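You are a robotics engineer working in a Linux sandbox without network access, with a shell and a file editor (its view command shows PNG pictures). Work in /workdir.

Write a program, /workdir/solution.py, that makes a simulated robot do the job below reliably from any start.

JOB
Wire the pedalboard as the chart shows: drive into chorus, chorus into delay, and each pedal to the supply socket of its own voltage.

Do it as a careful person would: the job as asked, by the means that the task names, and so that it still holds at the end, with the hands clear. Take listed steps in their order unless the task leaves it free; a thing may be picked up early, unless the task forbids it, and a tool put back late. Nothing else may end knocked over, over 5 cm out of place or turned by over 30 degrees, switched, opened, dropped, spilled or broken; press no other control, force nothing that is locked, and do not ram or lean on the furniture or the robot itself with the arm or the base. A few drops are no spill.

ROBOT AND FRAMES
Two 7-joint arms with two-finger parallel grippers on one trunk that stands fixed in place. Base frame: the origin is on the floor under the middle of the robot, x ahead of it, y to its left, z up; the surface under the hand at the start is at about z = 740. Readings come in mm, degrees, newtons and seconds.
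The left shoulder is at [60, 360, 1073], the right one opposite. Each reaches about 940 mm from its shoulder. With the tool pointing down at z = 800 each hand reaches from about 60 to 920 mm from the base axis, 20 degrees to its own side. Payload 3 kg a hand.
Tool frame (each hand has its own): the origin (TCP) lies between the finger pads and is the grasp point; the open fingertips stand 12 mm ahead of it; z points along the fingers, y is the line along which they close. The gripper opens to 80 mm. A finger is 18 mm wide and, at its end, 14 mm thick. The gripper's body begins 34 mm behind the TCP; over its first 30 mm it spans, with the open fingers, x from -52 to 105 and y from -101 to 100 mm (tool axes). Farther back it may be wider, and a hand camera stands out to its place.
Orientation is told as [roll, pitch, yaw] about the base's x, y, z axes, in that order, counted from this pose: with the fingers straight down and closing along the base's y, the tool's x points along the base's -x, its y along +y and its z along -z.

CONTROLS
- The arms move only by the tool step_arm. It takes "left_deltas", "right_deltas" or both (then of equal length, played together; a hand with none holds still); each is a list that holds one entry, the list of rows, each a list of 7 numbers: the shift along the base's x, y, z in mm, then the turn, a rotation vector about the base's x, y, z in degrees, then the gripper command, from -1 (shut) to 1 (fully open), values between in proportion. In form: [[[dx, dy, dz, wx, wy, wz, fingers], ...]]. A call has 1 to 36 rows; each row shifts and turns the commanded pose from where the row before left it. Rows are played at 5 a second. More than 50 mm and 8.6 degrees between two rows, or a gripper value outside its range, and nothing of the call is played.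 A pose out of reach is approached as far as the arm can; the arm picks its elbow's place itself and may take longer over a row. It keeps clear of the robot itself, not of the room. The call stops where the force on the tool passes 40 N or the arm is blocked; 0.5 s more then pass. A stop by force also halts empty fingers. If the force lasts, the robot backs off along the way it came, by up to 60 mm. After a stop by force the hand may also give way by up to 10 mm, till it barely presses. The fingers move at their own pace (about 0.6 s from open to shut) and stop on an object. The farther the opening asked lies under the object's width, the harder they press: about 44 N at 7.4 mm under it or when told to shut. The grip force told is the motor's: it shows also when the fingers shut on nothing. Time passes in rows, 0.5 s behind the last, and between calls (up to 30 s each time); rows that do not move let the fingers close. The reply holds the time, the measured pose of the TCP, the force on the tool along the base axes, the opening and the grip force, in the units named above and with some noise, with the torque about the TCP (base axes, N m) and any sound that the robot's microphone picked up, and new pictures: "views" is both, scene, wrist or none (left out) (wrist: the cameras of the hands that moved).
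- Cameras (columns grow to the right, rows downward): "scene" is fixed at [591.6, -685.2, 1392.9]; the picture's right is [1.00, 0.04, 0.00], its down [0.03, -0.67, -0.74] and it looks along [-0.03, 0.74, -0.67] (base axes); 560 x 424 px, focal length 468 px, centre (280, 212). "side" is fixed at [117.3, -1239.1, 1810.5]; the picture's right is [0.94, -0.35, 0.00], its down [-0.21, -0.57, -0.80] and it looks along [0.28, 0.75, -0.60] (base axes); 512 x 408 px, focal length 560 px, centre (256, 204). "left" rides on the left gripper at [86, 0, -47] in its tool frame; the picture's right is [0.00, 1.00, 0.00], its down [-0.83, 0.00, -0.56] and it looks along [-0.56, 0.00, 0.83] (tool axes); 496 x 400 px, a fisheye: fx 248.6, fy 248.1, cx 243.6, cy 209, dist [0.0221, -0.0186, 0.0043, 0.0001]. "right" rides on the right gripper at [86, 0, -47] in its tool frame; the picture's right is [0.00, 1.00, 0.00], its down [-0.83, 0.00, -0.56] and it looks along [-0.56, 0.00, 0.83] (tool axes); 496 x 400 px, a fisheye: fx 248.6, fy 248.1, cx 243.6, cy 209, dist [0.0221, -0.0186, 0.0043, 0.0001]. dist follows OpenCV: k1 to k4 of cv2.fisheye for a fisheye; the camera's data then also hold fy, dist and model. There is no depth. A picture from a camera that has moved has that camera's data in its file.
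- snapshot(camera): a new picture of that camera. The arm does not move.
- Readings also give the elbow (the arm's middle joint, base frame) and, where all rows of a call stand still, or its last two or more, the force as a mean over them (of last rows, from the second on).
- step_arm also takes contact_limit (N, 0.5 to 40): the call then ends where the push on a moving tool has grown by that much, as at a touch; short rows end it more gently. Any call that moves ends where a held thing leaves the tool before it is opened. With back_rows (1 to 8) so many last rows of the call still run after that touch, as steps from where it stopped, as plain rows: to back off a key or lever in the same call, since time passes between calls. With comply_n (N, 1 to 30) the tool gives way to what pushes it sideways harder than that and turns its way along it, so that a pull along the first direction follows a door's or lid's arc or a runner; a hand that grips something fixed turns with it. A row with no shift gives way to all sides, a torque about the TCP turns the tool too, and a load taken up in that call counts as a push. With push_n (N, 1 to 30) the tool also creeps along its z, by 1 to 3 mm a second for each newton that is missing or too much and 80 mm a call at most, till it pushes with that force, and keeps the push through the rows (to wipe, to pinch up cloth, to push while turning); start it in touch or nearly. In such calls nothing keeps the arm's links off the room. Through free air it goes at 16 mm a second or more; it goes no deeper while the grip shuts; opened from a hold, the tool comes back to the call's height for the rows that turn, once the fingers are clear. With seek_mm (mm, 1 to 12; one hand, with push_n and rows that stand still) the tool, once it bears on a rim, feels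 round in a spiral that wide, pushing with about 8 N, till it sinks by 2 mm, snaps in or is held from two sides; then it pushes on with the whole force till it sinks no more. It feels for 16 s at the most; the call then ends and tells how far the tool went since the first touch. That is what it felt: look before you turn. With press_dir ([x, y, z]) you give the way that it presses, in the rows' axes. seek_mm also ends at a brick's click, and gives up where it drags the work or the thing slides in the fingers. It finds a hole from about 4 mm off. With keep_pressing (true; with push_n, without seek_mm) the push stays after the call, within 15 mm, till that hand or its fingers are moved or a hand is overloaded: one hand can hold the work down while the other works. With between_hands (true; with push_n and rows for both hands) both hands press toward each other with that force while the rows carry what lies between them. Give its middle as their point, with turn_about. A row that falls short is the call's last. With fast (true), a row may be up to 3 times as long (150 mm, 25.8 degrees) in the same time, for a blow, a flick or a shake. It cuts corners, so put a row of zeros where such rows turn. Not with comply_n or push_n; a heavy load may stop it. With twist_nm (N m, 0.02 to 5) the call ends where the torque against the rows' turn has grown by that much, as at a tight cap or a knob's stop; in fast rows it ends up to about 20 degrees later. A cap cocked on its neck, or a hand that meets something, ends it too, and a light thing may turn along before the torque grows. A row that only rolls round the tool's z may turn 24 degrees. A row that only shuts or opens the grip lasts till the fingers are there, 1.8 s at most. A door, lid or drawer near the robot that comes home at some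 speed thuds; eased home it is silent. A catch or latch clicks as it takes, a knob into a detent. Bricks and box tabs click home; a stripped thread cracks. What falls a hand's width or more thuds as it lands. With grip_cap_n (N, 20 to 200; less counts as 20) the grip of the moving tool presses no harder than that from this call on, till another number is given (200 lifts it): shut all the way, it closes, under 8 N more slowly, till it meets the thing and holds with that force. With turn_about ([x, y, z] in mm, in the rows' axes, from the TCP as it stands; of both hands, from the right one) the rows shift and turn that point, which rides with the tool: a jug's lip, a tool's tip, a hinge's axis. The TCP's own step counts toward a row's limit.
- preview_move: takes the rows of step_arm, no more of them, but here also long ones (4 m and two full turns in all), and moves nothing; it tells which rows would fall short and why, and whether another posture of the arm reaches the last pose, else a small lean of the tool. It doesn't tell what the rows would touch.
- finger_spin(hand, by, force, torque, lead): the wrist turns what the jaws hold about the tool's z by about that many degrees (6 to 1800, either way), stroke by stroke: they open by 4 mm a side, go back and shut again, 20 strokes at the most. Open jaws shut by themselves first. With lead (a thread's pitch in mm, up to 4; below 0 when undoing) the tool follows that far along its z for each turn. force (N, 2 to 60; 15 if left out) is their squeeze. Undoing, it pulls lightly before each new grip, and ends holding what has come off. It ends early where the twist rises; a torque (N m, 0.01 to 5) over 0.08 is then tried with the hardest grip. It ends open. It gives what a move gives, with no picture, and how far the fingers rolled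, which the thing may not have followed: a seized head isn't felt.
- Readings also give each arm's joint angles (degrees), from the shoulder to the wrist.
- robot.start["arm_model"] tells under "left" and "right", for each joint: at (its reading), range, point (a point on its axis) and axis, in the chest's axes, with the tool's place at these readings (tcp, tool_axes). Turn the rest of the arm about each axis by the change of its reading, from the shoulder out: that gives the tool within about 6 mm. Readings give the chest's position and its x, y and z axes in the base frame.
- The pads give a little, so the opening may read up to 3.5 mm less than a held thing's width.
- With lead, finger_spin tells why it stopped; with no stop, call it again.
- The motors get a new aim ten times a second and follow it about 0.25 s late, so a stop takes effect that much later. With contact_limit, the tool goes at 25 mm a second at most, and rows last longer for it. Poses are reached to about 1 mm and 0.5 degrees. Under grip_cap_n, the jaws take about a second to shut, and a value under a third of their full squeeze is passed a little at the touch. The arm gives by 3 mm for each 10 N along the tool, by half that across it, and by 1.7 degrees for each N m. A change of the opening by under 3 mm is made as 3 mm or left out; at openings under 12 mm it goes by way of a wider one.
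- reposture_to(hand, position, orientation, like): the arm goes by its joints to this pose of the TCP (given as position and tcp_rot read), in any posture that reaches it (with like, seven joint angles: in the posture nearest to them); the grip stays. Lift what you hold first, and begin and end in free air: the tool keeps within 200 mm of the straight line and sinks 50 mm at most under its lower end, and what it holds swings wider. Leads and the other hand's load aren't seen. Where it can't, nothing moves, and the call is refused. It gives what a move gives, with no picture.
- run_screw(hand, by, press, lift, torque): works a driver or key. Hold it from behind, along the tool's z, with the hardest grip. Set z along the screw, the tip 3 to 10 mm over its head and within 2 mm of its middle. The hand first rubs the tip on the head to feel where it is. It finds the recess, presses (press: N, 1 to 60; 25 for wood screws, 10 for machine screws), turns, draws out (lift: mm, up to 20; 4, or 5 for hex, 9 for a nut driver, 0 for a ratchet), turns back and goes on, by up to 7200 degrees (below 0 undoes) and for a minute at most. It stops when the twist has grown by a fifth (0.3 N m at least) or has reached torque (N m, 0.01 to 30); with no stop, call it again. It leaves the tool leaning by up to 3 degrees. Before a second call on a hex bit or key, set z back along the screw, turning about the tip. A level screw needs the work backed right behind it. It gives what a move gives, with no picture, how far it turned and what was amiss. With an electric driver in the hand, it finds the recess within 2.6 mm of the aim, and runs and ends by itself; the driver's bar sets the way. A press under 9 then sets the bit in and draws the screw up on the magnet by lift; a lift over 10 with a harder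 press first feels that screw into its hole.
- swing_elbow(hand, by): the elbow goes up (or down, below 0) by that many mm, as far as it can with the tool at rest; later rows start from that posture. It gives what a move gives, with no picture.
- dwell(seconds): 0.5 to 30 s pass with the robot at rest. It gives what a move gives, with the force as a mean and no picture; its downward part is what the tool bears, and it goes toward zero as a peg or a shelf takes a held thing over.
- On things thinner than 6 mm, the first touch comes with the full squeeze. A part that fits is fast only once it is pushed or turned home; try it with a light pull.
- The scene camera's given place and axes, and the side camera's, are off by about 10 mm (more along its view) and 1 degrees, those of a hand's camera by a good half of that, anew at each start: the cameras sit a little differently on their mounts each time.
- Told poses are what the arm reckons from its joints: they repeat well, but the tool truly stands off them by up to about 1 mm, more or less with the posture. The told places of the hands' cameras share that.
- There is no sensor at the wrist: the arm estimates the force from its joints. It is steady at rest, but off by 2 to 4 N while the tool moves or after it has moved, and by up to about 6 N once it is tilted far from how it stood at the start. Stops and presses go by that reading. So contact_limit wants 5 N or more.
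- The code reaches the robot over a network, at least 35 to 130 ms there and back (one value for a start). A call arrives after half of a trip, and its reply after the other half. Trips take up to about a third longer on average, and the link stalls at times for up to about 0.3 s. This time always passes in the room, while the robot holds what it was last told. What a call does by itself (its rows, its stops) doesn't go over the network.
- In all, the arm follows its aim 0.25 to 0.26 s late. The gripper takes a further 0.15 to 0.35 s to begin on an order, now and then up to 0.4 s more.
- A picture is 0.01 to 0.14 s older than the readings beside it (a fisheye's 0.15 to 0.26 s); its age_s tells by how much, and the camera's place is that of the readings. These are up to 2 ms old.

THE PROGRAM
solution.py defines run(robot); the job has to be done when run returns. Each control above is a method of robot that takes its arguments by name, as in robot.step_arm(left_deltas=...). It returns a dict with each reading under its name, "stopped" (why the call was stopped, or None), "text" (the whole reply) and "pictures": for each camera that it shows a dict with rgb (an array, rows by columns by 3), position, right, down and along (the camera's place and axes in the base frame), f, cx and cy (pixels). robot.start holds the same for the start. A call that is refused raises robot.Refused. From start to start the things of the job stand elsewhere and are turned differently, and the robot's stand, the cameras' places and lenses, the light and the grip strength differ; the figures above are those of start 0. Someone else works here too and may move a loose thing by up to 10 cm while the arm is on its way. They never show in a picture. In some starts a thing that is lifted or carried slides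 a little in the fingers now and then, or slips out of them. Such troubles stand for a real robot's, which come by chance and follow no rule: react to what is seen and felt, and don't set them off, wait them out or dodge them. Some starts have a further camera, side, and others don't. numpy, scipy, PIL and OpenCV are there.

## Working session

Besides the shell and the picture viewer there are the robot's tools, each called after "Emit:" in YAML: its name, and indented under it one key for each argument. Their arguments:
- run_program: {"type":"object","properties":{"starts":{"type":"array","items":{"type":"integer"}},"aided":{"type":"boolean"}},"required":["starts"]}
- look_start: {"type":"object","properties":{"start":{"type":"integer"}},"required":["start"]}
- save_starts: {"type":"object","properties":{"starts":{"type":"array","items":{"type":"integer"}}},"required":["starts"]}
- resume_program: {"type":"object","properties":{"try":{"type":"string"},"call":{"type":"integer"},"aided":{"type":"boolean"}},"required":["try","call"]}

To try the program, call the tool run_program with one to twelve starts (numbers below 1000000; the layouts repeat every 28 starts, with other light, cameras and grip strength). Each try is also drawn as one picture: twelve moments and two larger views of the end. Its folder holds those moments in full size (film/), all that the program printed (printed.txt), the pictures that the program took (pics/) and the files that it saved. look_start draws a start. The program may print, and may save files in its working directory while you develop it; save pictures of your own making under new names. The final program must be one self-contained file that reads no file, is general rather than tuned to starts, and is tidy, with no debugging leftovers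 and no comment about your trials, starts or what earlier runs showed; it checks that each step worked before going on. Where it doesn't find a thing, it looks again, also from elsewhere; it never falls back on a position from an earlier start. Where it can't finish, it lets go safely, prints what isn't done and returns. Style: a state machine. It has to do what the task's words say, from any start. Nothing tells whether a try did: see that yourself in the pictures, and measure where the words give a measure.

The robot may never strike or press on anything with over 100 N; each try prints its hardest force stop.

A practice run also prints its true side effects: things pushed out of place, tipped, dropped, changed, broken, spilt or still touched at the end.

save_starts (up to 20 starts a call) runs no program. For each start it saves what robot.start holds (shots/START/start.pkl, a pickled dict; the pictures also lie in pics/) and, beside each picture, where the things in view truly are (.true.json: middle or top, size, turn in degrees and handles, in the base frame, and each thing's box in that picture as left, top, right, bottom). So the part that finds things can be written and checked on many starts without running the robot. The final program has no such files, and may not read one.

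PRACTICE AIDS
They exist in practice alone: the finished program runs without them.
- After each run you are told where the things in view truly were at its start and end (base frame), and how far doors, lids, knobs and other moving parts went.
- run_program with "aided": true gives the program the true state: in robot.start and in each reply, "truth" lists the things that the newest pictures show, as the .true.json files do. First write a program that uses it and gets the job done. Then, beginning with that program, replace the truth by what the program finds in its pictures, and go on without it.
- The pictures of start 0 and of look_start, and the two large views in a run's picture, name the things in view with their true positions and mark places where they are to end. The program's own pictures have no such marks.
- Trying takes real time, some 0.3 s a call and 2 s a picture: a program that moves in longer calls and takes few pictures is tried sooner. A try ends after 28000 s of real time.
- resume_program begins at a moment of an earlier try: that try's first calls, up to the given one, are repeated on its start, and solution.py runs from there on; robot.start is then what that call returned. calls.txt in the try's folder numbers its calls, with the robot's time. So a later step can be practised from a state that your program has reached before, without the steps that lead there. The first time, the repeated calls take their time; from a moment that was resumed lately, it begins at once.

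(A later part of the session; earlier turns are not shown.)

Emit:
run_program:
  starts: [4033,4034,4036,4037,4038,4041,4042,4045,4047,4048,4052,4055]
  aided: false

```text
start 4033: the program ran to its end; ended at 511 s after 246 calls; force stops 0; side effects: none; picture: runs/040_start4033/film.png
truly, at the start (base frame, mm): patch lead middle [668.0, 263.0, 743.0]; patch plug middle [680.0, 388.0, 747.0], turned 175.0 degrees; patch plug middle [658.0, 137.0, 747.0], turned -5.0 degrees; patch lead middle [698.0, -105.0, 743.0]; patch plug middle [721.0, 19.0, 747.0], turned 170.0 degrees; patch plug middle [678.0, -230.0, 747.0], turned -10.0 degrees; power lead middle [524.0, 14.0, 742.0]; power plug middle [505.0, 259.0, 745.0], turned -176.0 degrees; power plug middle [542.0, -231.0, 745.0], turned -176.0 degrees; power lead middle [605.0, 110.0, 742.0]; power plug middle [603.0, 356.0, 745.0], turned -180.0 degrees; power plug middle [606.0, -136.0, 745.0], turned -180.0 degrees; power lead middle [640.0, 126.0, 742.0]; power plug middle [641.0, 372.0, 745.0], turned 180.0 degrees; power plug middle [638.0, -119.0, 745.0], turned 180.0 degrees; thumb wheel middle [566.0, -406.0, 758.0], turned -90.0 degrees
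truly, at the end (base frame, mm): patch lead middle [653.0, 191.0, 766.0]; patch plug middle [727.0, 219.0, 776.0], turned 90.0 degrees; patch plug middle [727.0, 163.0, 776.0], turned -85.0 degrees; patch lead middle [653.0, 79.0, 767.0]; patch plug middle [727.0, 101.0, 776.0], turned 93.0 degrees; patch plug middle [727.0, 45.0, 776.0], turned 89.0 degrees; power lead middle [591.0, -48.0, 756.0]; power plug middle [717.0, 14.0, 776.0], turned -100.0 degrees; power plug middle [717.0, -120.0, 776.0], turned -62.0 degrees; power lead middle [609.0, -4.0, 754.0]; power plug middle [717.0, 132.0, 776.0], turned 154.0 degrees; power plug middle [717.0, -151.0, 776.0], turned -84.0 degrees; power lead middle [624.0, 83.0, 755.0]; power plug middle [717.0, 250.0, 776.0], turned -98.0 degrees; power plug middle [717.0, -89.0, 776.0], turned -87.0 degrees; thumb wheel middle [566.0, -406.0, 758.0], turned -90.0 degrees
The pedalboard is wired.

start 4034: the program ran to its end; ended at 562 s after 287 calls; force stops 0; side effects: none; picture: runs/040_start4034/film.png
truly, at the start (base frame, mm): patch lead middle [727.0, 93.0, 743.0]; patch plug middle [751.0, 216.0, 747.0], turned 166.0 degrees; patch plug middle [708.0, -31.0, 747.0], turned -10.0 degrees; patch lead middle [682.0, -280.0, 743.0]; patch plug middle [687.0, -154.0, 747.0], turned 178.0 degrees; patch plug middle [679.0, -406.0, 747.0], turned -2.0 degrees; power lead middle [530.0, -15.0, 742.0]; power plug middle [527.0, 231.0, 745.0], turned -179.0 degrees; power plug middle [533.0, -261.0, 745.0], turned -179.0 degrees; power lead middle [677.0, -13.0, 742.0]; power plug middle [648.0, 225.0, 745.0], turned -3.0 degrees; power plug middle [706.0, -250.0, 745.0], turned -7.0 degrees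; power lead middle [651.0, -194.0, 743.0]; power plug middle [711.0, 42.0, 746.0], turned 179.0 degrees; power plug middle [604.0, -435.0, 745.0], turned -11.0 degrees; thumb wheel middle [566.0, -556.0, 758.0], turned -90.0 degrees
truly, at the end (base frame, mm): patch lead middle [653.0, -69.0, 767.0]; patch plug middle [727.0, -105.0, 776.0], turned 90.0 degrees; patch plug middle [727.0, -49.0, 776.0], turned 89.0 degrees; patch lead middle [652.0, 42.0, 766.0]; patch plug middle [727.0, 13.0, 776.0], turned 90.0 degrees; patch plug middle [727.0, 69.0, 776.0], turned 88.0 degrees; power lead middle [610.0, -152.0, 754.0]; power plug middle [717.0, -301.0, 776.0], turned 114.0 degrees; power plug middle [717.0, -18.0, 776.0], turned 87.0 degrees; power lead middle [592.0, -207.0, 755.0]; power plug middle [717.0, -270.0, 776.0], turned -166.0 degrees; power plug middle [717.0, -136.0, 776.0], turned 84.0 degrees; power lead middle [624.0, -65.0, 754.0]; power plug middle [716.0, 100.0, 776.0], turned -97.0 degrees; power plug middle [717.0, -239.0, 776.0], turned -85.0 degrees; thumb wheel middle [566.0, -556.0, 758.0], turned -90.0 degrees
The pedalboard is wired.

start 4036: the program ran to its end; ended at 597 s after 309 calls; force stops 0; side effects: none; picture: runs/040_start4036/film.png
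truly, at the start (base frame, mm): patch lead middle [735.0, 203.0, 743.0]; patch plug middle [721.0, 328.0, 747.0], turned -174.0 degrees; patch plug middle [750.0, 78.0, 747.0], turned 7.0 degrees; patch lead middle [774.0, -223.0, 743.0]; patch plug middle [756.0, -99.0, 747.0], turned -169.0 degrees; patch plug middle [791.0, -348.0, 747.0], turned 8.0 degrees; power lead middle [595.0, 84.0, 742.0]; power plug middle [592.0, 330.0, 745.0], turned -179.0 degrees; power plug middle [598.0, -161.0, 745.0], turned -179.0 degrees; power lead middle [648.0, -67.0, 742.0]; power plug middle [656.0, 179.0, 745.0], turned 178.0 degrees; power plug middle [640.0, -312.0, 745.0], turned 178.0 degrees; power lead middle [695.0, 39.0, 742.0]; power plug middle [651.0, 278.0, 745.0], turned -167.0 degrees; power plug middle [673.0, -194.0, 745.0], turned -25.0 degrees; thumb wheel middle [616.0, -456.0, 758.0], turned -90.0 degrees
truly, at the end (base frame, mm): patch lead middle [703.0, 140.0, 766.0]; patch plug middle [777.0, 169.0, 776.0], turned 91.0 degrees; patch plug middle [777.0, 113.0, 776.0], turned 86.0 degrees; patch lead middle [703.0, 21.0, 768.0]; patch plug middle [777.0, 51.0, 776.0], turned 90.0 degrees; patch plug middle [777.0, -5.0, 776.0], turned 90.0 degrees; power lead middle [659.0, -52.0, 754.0]; power plug middle [767.0, 82.0, 776.0], turned -95.0 degrees; power plug middle [767.0, -201.0, 776.0], turned -83.0 degrees; power lead middle [674.0, 34.0, 754.0]; power plug middle [767.0, 200.0, 776.0], turned -91.0 degrees; power plug middle [767.0, -139.0, 776.0], turned 20.0 degrees; power lead middle [642.0, -107.0, 755.0]; power plug middle [767.0, -170.0, 776.0], turned 85.0 degrees; power plug middle [767.0, -36.0, 776.0], turned 82.0 degrees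; thumb wheel middle [616.0, -456.0, 758.0], turned -90.0 degrees
The pedalboard is wired.

start 4037: the program ran to its end; ended at 614 s after 310 calls; force stops 0; side effects: none; picture: runs/040_start4037/film.png
truly, at the start (base frame, mm): patch lead middle [772.0, 170.0, 743.0]; patch plug middle [780.0, 296.0, 747.0], turned 177.0 degrees; patch plug middle [767.0, 44.0, 747.0], turned -2.0 degrees; patch lead middle [665.0, -193.0, 745.0]; patch plug middle [574.0, -107.0, 747.0], turned 51.0 degrees; patch plug middle [731.0, -299.0, 747.0], turned -151.0 degrees; power lead middle [570.0, -2.0, 742.0]; power plug middle [600.0, 242.0, 745.0], turned 173.0 degrees; power plug middle [540.0, -246.0, 745.0], turned -6.0 degrees; power lead middle [749.0, -107.0, 742.0]; power plug middle [704.0, 132.0, 745.0], turned 5.0 degrees; power plug middle [796.0, -346.0, 745.0], turned -166.0 degrees; power lead middle [755.0, 69.0, 743.0]; power plug middle [745.0, 314.0, 745.0], turned -179.0 degrees; power plug middle [767.0, -176.0, 746.0], turned -12.0 degrees; thumb wheel middle [616.0, -506.0, 758.0], turned -90.0 degrees
truly, at the end (base frame, mm): patch lead middle [702.0, -22.0, 767.0]; patch plug middle [777.0, 1.0, 776.0], turned -91.0 degrees; patch plug middle [777.0, -55.0, 776.0], turned -90.0 degrees; patch lead middle [702.0, 88.0, 769.0]; patch plug middle [777.0, 119.0, 776.0], turned -90.0 degrees; patch plug middle [777.0, 63.0, 776.0], turned -90.0 degrees; power lead middle [659.0, -106.0, 754.0]; power plug middle [767.0, -251.0, 776.0], turned -99.0 degrees; power plug middle [767.0, 32.0, 776.0], turned 85.0 degrees; power lead middle [642.0, -152.0, 755.0]; power plug middle [767.0, -86.0, 776.0], turned -94.0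 degrees; power plug middle [767.0, -220.0, 776.0], turned -75.0 degrees; power lead middle [673.0, -17.0, 755.0]; power plug middle [767.0, 150.0, 776.0], turned 108.0 degrees; power plug middle [767.0, -189.0, 776.0], turned -87.0 degrees; thumb wheel middle [616.0, -506.0, 758.0], turned -90.0 degrees
The pedalboard is wired.

start 4038: the program ran to its end; ended at 539 s after 270 calls; force stops 0; side effects: none; picture: runs/040_start4038/film.png
truly, at the start (base frame, mm): patch lead middle [658.0, 248.0, 743.0]; patch plug middle [695.0, 368.0, 747.0], turned 163.0 degrees; patch plug middle [622.0, 127.0, 747.0], turned -17.0 degrees; patch lead middle [643.0, -137.0, 743.0]; patch plug middle [636.0, -12.0, 747.0], turned -176.0 degrees; patch plug middle [653.0, -263.0, 747.0], turned 4.0 degrees; power lead middle [517.0, 152.0, 745.0]; power plug middle [591.0, 385.0, 745.0], turned 164.0 degrees; power plug middle [494.0, -90.0, 745.0], turned 5.0 degrees; power lead middle [499.0, 3.0, 742.0]; power plug middle [494.0, 249.0, 745.0], turned -178.0 degrees; power plug middle [506.0, -242.0, 745.0], turned 1.0 degrees; power lead middle [548.0, 106.0, 743.0]; power plug middle [521.0, 348.0, 745.0], turned -179.0 degrees; power plug middle [593.0, -135.0, 745.0], turned 8.0 degrees; thumb wheel middle [516.0, -456.0, 758.0], turned -90.0 degrees
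truly, at the end (base frame, mm): patch lead middle [603.0, 141.0, 766.0]; patch plug middle [677.0, 169.0, 776.0], turned 91.0 degrees; patch plug middle [677.0, 113.0, 776.0], turned 89.0 degrees; patch lead middle [603.0, 29.0, 767.0]; patch plug middle [677.0, 51.0, 776.0], turned 92.0 degrees; patch plug middle [677.0, -5.0, 776.0], turned 89.0 degrees; power lead middle [574.0, 34.0, 755.0]; power plug middle [667.0, 200.0, 776.0], turned 111.0 degrees; power plug middle [667.0, -139.0, 776.0], turned -36.0 degrees; power lead middle [560.0, -55.0, 754.0]; power plug middle [667.0, 82.0, 776.0], turned 106.0 degrees; power plug middle [667.0, -201.0, 776.0], turned -42.0 degrees; power lead middle [542.0, -104.0, 755.0]; power plug middle [667.0, -170.0, 776.0], turned -89.0 degrees; power plug middle [667.0, -36.0, 776.0], turned -69.0 degrees; thumb wheel middle [516.0, -456.0, 758.0], turned -90.0 degrees
The pedalboard is wired.

start 4041: the program ran to its end; ended at 579 s after 290 calls; force stops 0; side effects: none; picture: runs/040_start4041/film.png
truly, at the start (base frame, mm): patch lead middle [761.0, 249.0, 743.0]; patch plug middle [767.0, 375.0, 747.0], turned 178.0 degrees; patch plug middle [758.0, 123.0, 747.0], turned -2.0 degrees; patch lead middle [743.0, -171.0, 743.0]; patch plug middle [764.0, -47.0, 747.0], turned 171.0 degrees; patch plug middle [723.0, -296.0, 747.0], turned -9.0 degrees; power lead middle [713.0, 181.0, 742.0]; power plug middle [699.0, 425.0, 745.0], turned 7.0 degrees; power plug middle [709.0, -64.0, 745.0], turned -172.0 degrees; power lead middle [605.0, 16.0, 742.0]; power plug middle [555.0, 257.0, 745.0], turned -169.0 degrees; power plug middle [654.0, -224.0, 745.0], turned -169.0 degrees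; power lead middle [693.0, 86.0, 743.0]; power plug middle [673.0, 323.0, 745.0], turned 169.0 degrees; power plug middle [709.0, -153.0, 745.0], turned -10.0 degrees; thumb wheel middle [616.0, -406.0, 758.0], turned -90.0 degrees
truly, at the end (base frame, mm): patch lead middle [703.0, 191.0, 766.0]; patch plug middle [777.0, 219.0, 776.0], turned 92.0 degrees; patch plug middle [777.0, 163.0, 776.0], turned 61.0 degrees; patch lead middle [703.0, 74.0, 765.0]; patch plug middle [777.0, 45.0, 776.0], turned -94.0 degrees; patch plug middle [777.0, 101.0, 776.0], turned -88.0 degrees; power lead middle [674.0, 83.0, 755.0]; power plug middle [767.0, 250.0, 776.0], turned 104.0 degrees; power plug middle [767.0, -89.0, 776.0], turned 18.0 degrees; power lead middle [659.0, -4.0, 754.0]; power plug middle [767.0, 132.0, 776.0], turned -102.0 degrees; power plug middle [767.0, -151.0, 776.0], turned 71.0 degrees; power lead middle [642.0, -55.0, 755.0]; power plug middle [767.0, -120.0, 776.0], turned -91.0 degrees; power plug middle [767.0, 14.0, 776.0], turned -83.0 degrees; thumb wheel middle [616.0, -406.0, 758.0], turned -90.0 degrees
The pedalboard is wired.

start 4042: the program ran to its end; ended at 565 s after 272 calls; force stops 1, the hardest at 40 N; side effects: none; picture: runs/040_start4042/film.png
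truly, at the start (base frame, mm): patch lead middle [670.0, 242.0, 743.0]; patch plug middle [686.0, 367.0, 747.0], turned 173.0 degrees; patch plug middle [656.0, 117.0, 747.0], turned -7.0 degrees; patch lead middle [647.0, -109.0, 743.0]; patch plug middle [659.0, 17.0, 747.0], turned 175.0 degrees; patch plug middle [637.0, -234.0, 747.0], turned -5.0 degrees; power lead middle [544.0, -101.0, 743.0]; power plug middle [468.0, 133.0, 745.0], turned -160.0 degrees; power plug middle [607.0, -337.0, 745.0], turned 16.0 degrees; power lead middle [516.0, -24.0, 744.0]; power plug middle [482.0, 219.0, 745.0], turned 11.0 degrees; power plug middle [546.0, -268.0, 745.0], turned -175.0 degrees; power lead middle [559.0, -47.0, 743.0]; power plug middle [586.0, 197.0, 745.0], turned 176.0 degrees; power plug middle [507.0, -286.0, 745.0], turned -12.0 degrees; thumb wheel middle [516.0, -456.0, 758.0], turned -90.0 degrees
truly, at the end (base frame, mm): patch lead middle [603.0, 140.0, 766.0]; patch plug middle [677.0, 169.0, 776.0], turned 92.0 degrees; patch plug middle [677.0, 113.0, 776.0], turned 85.0 degrees; patch lead middle [603.0, 24.0, 765.0]; patch plug middle [677.0, -5.0, 776.0], turned 89.0 degrees; patch plug middle [677.0, 51.0, 776.0], turned 88.0 degrees; power lead middle [575.0, 34.0, 754.0]; power plug middle [667.0, 200.0, 776.0], turned 99.0 degrees; power plug middle [667.0, -139.0, 776.0], turned 76.0 degrees; power lead middle [559.0, -57.0, 754.0]; power plug middle [667.0, 82.0, 776.0], turned -112.0 degrees; power plug middle [667.0, -201.0, 776.0], turned 81.0 degrees; power lead middle [542.0, -105.0, 753.0]; power plug middle [667.0, -170.0, 776.0], turned 134.0 degrees; power plug middle [666.0, -36.0, 775.0], turned 103.0 degrees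; thumb wheel middle [516.0, -456.0, 758.0], turned -90.0 degrees
RELEASE: stopped in row 2 (right hand): the force on the tool passed its limit at 40 N (the readings are from after the stop); the commanded pose is now the measured one
The pedalboard is wired.

start 4045: the program ran to its end; ended at 504 s after 247 calls; force stops 0; side effects: none; picture: runs/040_start4045/film.png
truly, at the start (base frame, mm): patch lead middle [690.0, 232.0, 743.0]; patch plug middle [711.0, 357.0, 747.0], turned 171.0 degrees; patch plug middle [671.0, 108.0, 747.0], turned -9.0 degrees; patch lead middle [737.0, -191.0, 743.0]; patch plug middle [698.0, -72.0, 747.0], turned -165.0 degrees; patch plug middle [793.0, -304.0, 747.0], turned 29.0 degrees; power lead middle [540.0, 9.0, 742.0]; power plug middle [545.0, 255.0, 745.0], turned 179.0 degrees; power plug middle [538.0, -237.0, 745.0], turned -1.0 degrees; power lead middle [574.0, 140.0, 743.0]; power plug middle [615.0, 383.0, 745.0], turned -9.0 degrees; power plug middle [520.0, -99.0, 746.0], turned 175.0 degrees; power lead middle [667.0, -51.0, 742.0]; power plug middle [707.0, 191.0, 745.0], turned 170.0 degrees; power plug middle [626.0, -293.0, 745.0], turned 170.0 degrees; switch ring middle [614.0, -406.0, 757.0], turned -90.0 degrees
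truly, at the end (base frame, mm): patch lead middle [653.0, 191.0, 766.0]; patch plug middle [727.0, 219.0, 776.0], turned 91.0 degrees; patch plug middle [727.0, 163.0, 776.0], turned 88.0 degrees; patch lead middle [652.0, 74.0, 766.0]; patch plug middle [727.0, 45.0, 776.0], turned 92.0 degrees; patch plug middle [727.0, 101.0, 776.0], turned 90.0 degrees; power lead middle [592.0, -55.0, 755.0]; power plug middle [717.0, 14.0, 776.0], turned 160.0 degrees; power plug middle [717.0, -120.0, 776.0], turned 81.0 degrees; power lead middle [624.0, 84.0, 755.0]; power plug middle [717.0, 250.0, 776.0], turned 145.0 degrees; power plug middle [717.0, -89.0, 776.0], turned -84.0 degrees; power lead middle [608.0, -6.0, 754.0]; power plug middle [717.0, 132.0, 776.0], turned -97.0 degrees; power plug middle [717.0, -151.0, 776.0], turned -89.0 degrees; thumb wheel middle [566.0, -406.0, 758.0], turned -90.0 degrees
The pedalboard is wired.

start 4047: the program ran to its end; ended at 605 s after 304 calls; force stops 0; side effects: none; picture: runs/040_start4047/film.png
truly, at the start (base frame, mm): patch lead middle [765.0, 277.0, 745.0]; patch plug middle [757.0, 403.0, 747.0], turned 3.0 degrees; patch plug middle [768.0, 151.0, 747.0], turned -178.0 degrees; patch lead middle [745.0, -170.0, 743.0]; patch plug middle [720.0, -46.0, 747.0], turned -168.0 degrees; patch plug middle [772.0, -293.0, 747.0], turned 12.0 degrees; power lead middle [574.0, -29.0, 744.0]; power plug middle [541.0, 211.0, 745.0], turned -2.0 degrees; power plug middle [641.0, -265.0, 745.0], turned -165.0 degrees; power lead middle [623.0, 63.0, 742.0]; power plug middle [636.0, 308.0, 745.0], turned 177.0 degrees; power plug middle [592.0, -178.0, 745.0], turned 164.0 degrees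; power lead middle [742.0, 167.0, 742.0]; power plug middle [805.0, 404.0, 745.0], turned 175.0 degrees; power plug middle [677.0, -70.0, 745.0], turned -15.0 degrees; thumb wheel middle [616.0, -406.0, 758.0], turned -90.0 degrees
truly, at the end (base frame, mm): patch lead middle [702.0, 190.0, 766.0]; patch plug middle [777.0, 219.0, 776.0], turned -90.0 degrees; patch plug middle [777.0, 163.0, 776.0], turned -90.0 degrees; patch lead middle [702.0, 74.0, 766.0]; patch plug middle [777.0, 45.0, 776.0], turned 91.0 degrees; patch plug middle [777.0, 101.0, 776.0], turned 90.0 degrees; power lead middle [659.0, -12.0, 756.0]; power plug middle [767.0, 132.0, 776.0], turned 90.0 degrees; power plug middle [767.0, -151.0, 776.0], turned 89.0 degrees; power lead middle [675.0, 82.0, 753.0]; power plug middle [767.0, 250.0, 776.0], turned -90.0 degrees; power plug middle [767.0, -88.0, 776.0], turned -98.0 degrees; power lead middle [643.0, -56.0, 755.0]; power plug middle [767.0, 14.0, 776.0], turned 95.0 degrees; power plug middle [767.0, -120.0, 777.0], turned 83.0 degrees; thumb wheel middle [616.0, -406.0, 758.0], turned -90.0 degrees
The pedalboard is wired.

start 4048: the program ran to its end; ended at 545 s after 271 calls; force stops 0; side effects: none; picture: runs/040_start4048/film.png
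truly, at the start (base frame, mm): patch lead middle [649.0, 247.0, 743.0]; patch plug middle [684.0, 368.0, 747.0], turned 165.0 degrees; patch plug middle [622.0, 124.0, 747.0], turned -10.0 degrees; patch lead middle [640.0, -173.0, 743.0]; patch plug middle [653.0, -48.0, 747.0], turned 175.0 degrees; patch plug middle [630.0, -299.0, 747.0], turned -5.0 degrees; power lead middle [538.0, 129.0, 743.0]; power plug middle [573.0, 372.0, 745.0], turned 173.0 degrees; power plug middle [492.0, -112.0, 746.0], turned -28.0 degrees; power lead middle [500.0, -30.0, 742.0]; power plug middle [465.0, 212.0, 745.0], turned -173.0 degrees; power plug middle [553.0, -269.0, 745.0], turned 10.0 degrees; power lead middle [672.0, -36.0, 742.0]; power plug middle [674.0, 210.0, 745.0], turned 178.0 degrees; power plug middle [685.0, -282.0, 745.0], turned 11.0 degrees; thumb wheel middle [516.0, -456.0, 758.0], turned -90.0 degrees
truly, at the end (base frame, mm): patch lead middle [603.0, 141.0, 765.0]; patch plug middle [677.0, 169.0, 776.0], turned 92.0 degrees; patch plug middle [677.0, 113.0, 776.0], turned 86.0 degrees; patch lead middle [603.0, 23.0, 766.0]; patch plug middle [677.0, -5.0, 776.0], turned 92.0 degrees; patch plug middle [677.0, 51.0, 776.0], turned 90.0 degrees; power lead middle [574.0, 34.0, 755.0]; power plug middle [667.0, 200.0, 776.0], turned 107.0 degrees; power plug middle [667.0, -139.0, 776.0], turned -81.0 degrees; power lead middle [559.0, -56.0, 753.0]; power plug middle [667.0, 82.0, 776.0], turned -85.0 degrees; power plug middle [667.0, -201.0, 776.0], turned 90.0 degrees; power lead middle [541.0, -101.0, 754.0]; power plug middle [667.0, -36.0, 776.0], turned -92.0 degrees; power plug middle [667.0, -170.0, 776.0], turned -88.0 degrees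; thumb wheel middle [516.0, -456.0, 758.0], turned -90.0 degrees
The pedalboard is wired.

start 4052: the program ran to its end; ended at 520 s after 248 calls; force stops 0; side effects: none; picture: runs/040_start4052/film.png
truly, at the start (base frame, mm): patch lead middle [637.0, 124.0, 743.0]; patch plug middle [641.0, 250.0, 747.0], turned 178.0 degrees; patch plug middle [634.0, -2.0, 747.0], turned -2.0 degrees; patch lead middle [628.0, -306.0, 743.0]; patch plug middle [622.0, -181.0, 747.0], turned -177.0 degrees; patch plug middle [637.0, -432.0, 747.0], turned 3.0 degrees; power lead middle [472.0, -54.0, 742.0]; power plug middle [464.0, 192.0, 745.0], turned 1.0 degrees; power plug middle [481.0, -299.0, 745.0], turned -178.0 degrees; power lead middle [515.0, -160.0, 742.0]; power plug middle [504.0, 82.0, 745.0], turned -8.0 degrees; power plug middle [555.0, -402.0, 745.0], turned -170.0 degrees; power lead middle [617.0, -14.0, 742.0]; power plug middle [573.0, 228.0, 745.0], turned -170.0 degrees; power plug middle [662.0, -256.0, 745.0], turned -170.0 degrees; switch ring middle [564.0, -556.0, 757.0], turned -90.0 degrees
truly, at the end (base frame, mm): patch lead middle [603.0, -77.0, 766.0]; patch plug middle [677.0, -49.0, 776.0], turned 91.0 degrees; patch plug middle [677.0, -105.0, 776.0], turned 85.0 degrees; patch lead middle [602.0, 46.0, 768.0]; patch plug middle [677.0, 69.0, 776.0], turned -93.0 degrees; patch plug middle [677.0, 13.0, 776.0], turned 88.0 degrees; power lead middle [560.0, -152.0, 754.0]; power plug middle [667.0, -301.0, 776.0], turned -99.0 degrees; power plug middle [667.0, -18.0, 776.0], turned 79.0 degrees; power lead middle [574.0, -65.0, 754.0]; power plug middle [667.0, 100.0, 776.0], turned -102.0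 degrees; power plug middle [667.0, -239.0, 776.0], turned 82.0 degrees; power lead middle [542.0, -207.0, 755.0]; power plug middle [667.0, -270.0, 776.0], turned -97.0 degrees; power plug middle [667.0, -136.0, 776.0], turned 89.0 degrees; thumb wheel middle [516.0, -556.0, 758.0], turned -90.0 degrees
The pedalboard is wired.

start 4055: the program ran to its end; ended at 539 s after 268 calls; force stops 0; side effects: none; picture: runs/040_start4055/film.png
truly, at the start (base frame, mm): patch lead middle [631.0, 243.0, 745.0]; patch plug middle [615.0, 368.0, 747.0], turned -172.0 degrees; patch plug middle [657.0, 119.0, 747.0], turned 11.0 degrees; patch lead middle [677.0, -224.0, 743.0]; patch plug middle [660.0, -100.0, 747.0], turned -174.0 degrees; patch plug middle [707.0, -347.0, 747.0], turned 16.0 degrees; power lead middle [505.0, 115.0, 742.0]; power plug middle [532.0, 359.0, 745.0], turned 174.0 degrees; power plug middle [478.0, -129.0, 745.0], turned 174.0 degrees; power lead middle [614.0, 83.0, 744.0]; power plug middle [675.0, 320.0, 745.0], turned 173.0 degrees; power plug middle [560.0, -153.0, 745.0], turned 3.0 degrees; power lead middle [614.0, 19.0, 742.0]; power plug middle [586.0, 260.0, 745.0], turned -179.0 degrees; power plug middle [647.0, -223.0, 745.0], turned -174.0 degrees; thumb wheel middle [516.0, -456.0, 758.0], turned -90.0 degrees
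truly, at the end (base frame, mm): patch lead middle [603.0, 140.0, 767.0]; patch plug middle [677.0, 169.0, 776.0], turned 90.0 degrees; patch plug middle [677.0, 113.0, 776.0], turned 90.0 degrees; patch lead middle [603.0, 24.0, 766.0]; patch plug middle [677.0, -5.0, 776.0], turned 90.0 degrees; patch plug middle [677.0, 51.0, 776.0], turned 88.0 degrees; power lead middle [559.0, -55.0, 753.0]; power plug middle [667.0, 82.0, 776.0], turned 92.0 degrees; power plug middle [667.0, -201.0, 776.0], turned -84.0 degrees; power lead middle [575.0, 35.0, 754.0]; power plug middle [667.0, -139.0, 776.0], turned 91.0 degrees; power plug middle [667.0, 200.0, 776.0], turned -90.0 degrees; power lead middle [541.0, -102.0, 756.0]; power plug middle [667.0, -170.0, 776.0], turned 91.0 degrees; power plug middle [667.0, -36.0, 776.0], turned 89.0 degrees; thumb wheel middle [516.0, -456.0, 758.0], turned -90.0 degrees
The pedalboard is wired.
```

```bash
cd /workdir && cmp solution.py old/final2.py && echo same && wc -l solution.py && python3 -m py_compile solution.py && echo compiles; grep -n -i -E "open\(|truth|pickle|imwrite|DEV|debug|start [0-9]" solution.py | head; ls runs | tail -14; cat runs/040_start4042/printed.txt | tail -40
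```

```text
same
1713 solution.py
compiles
038_start3051
039_start3042
040_start4033
040_start4034
040_start4036
040_start4037
040_start4038
040_start4041
040_start4042
040_start4045
040_start4047
040_start4048
040_start4052
040_start4055
RELEASE: stopped in row 2 (right hand): the force on the tool passed its limit at 40 N (the readings are from after the stop); the commanded pose is now the measured one
The pedalboard is wired.
```

View /workdir/runs/040_start4042/film.png

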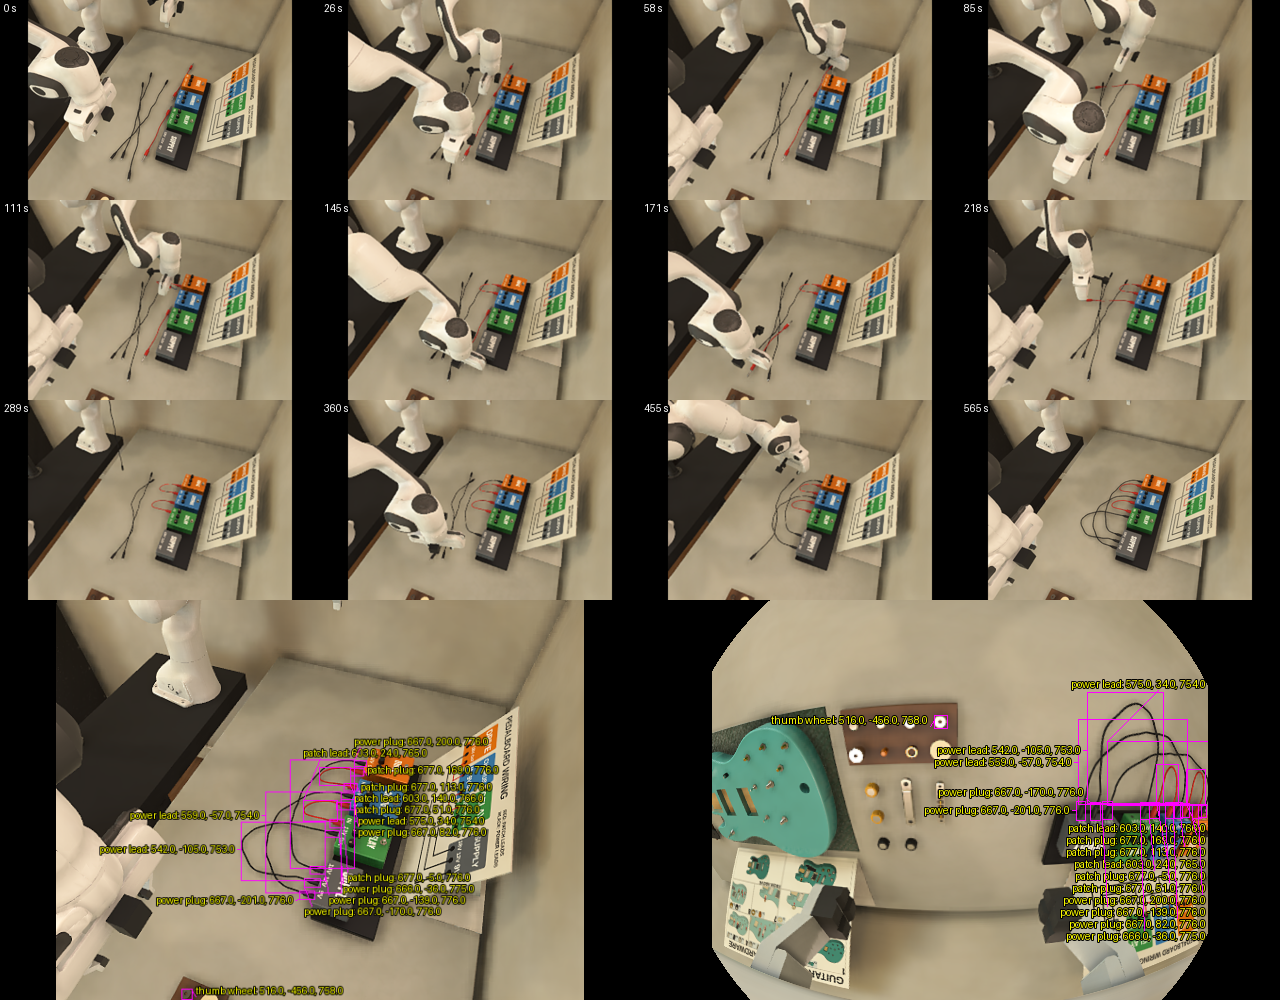

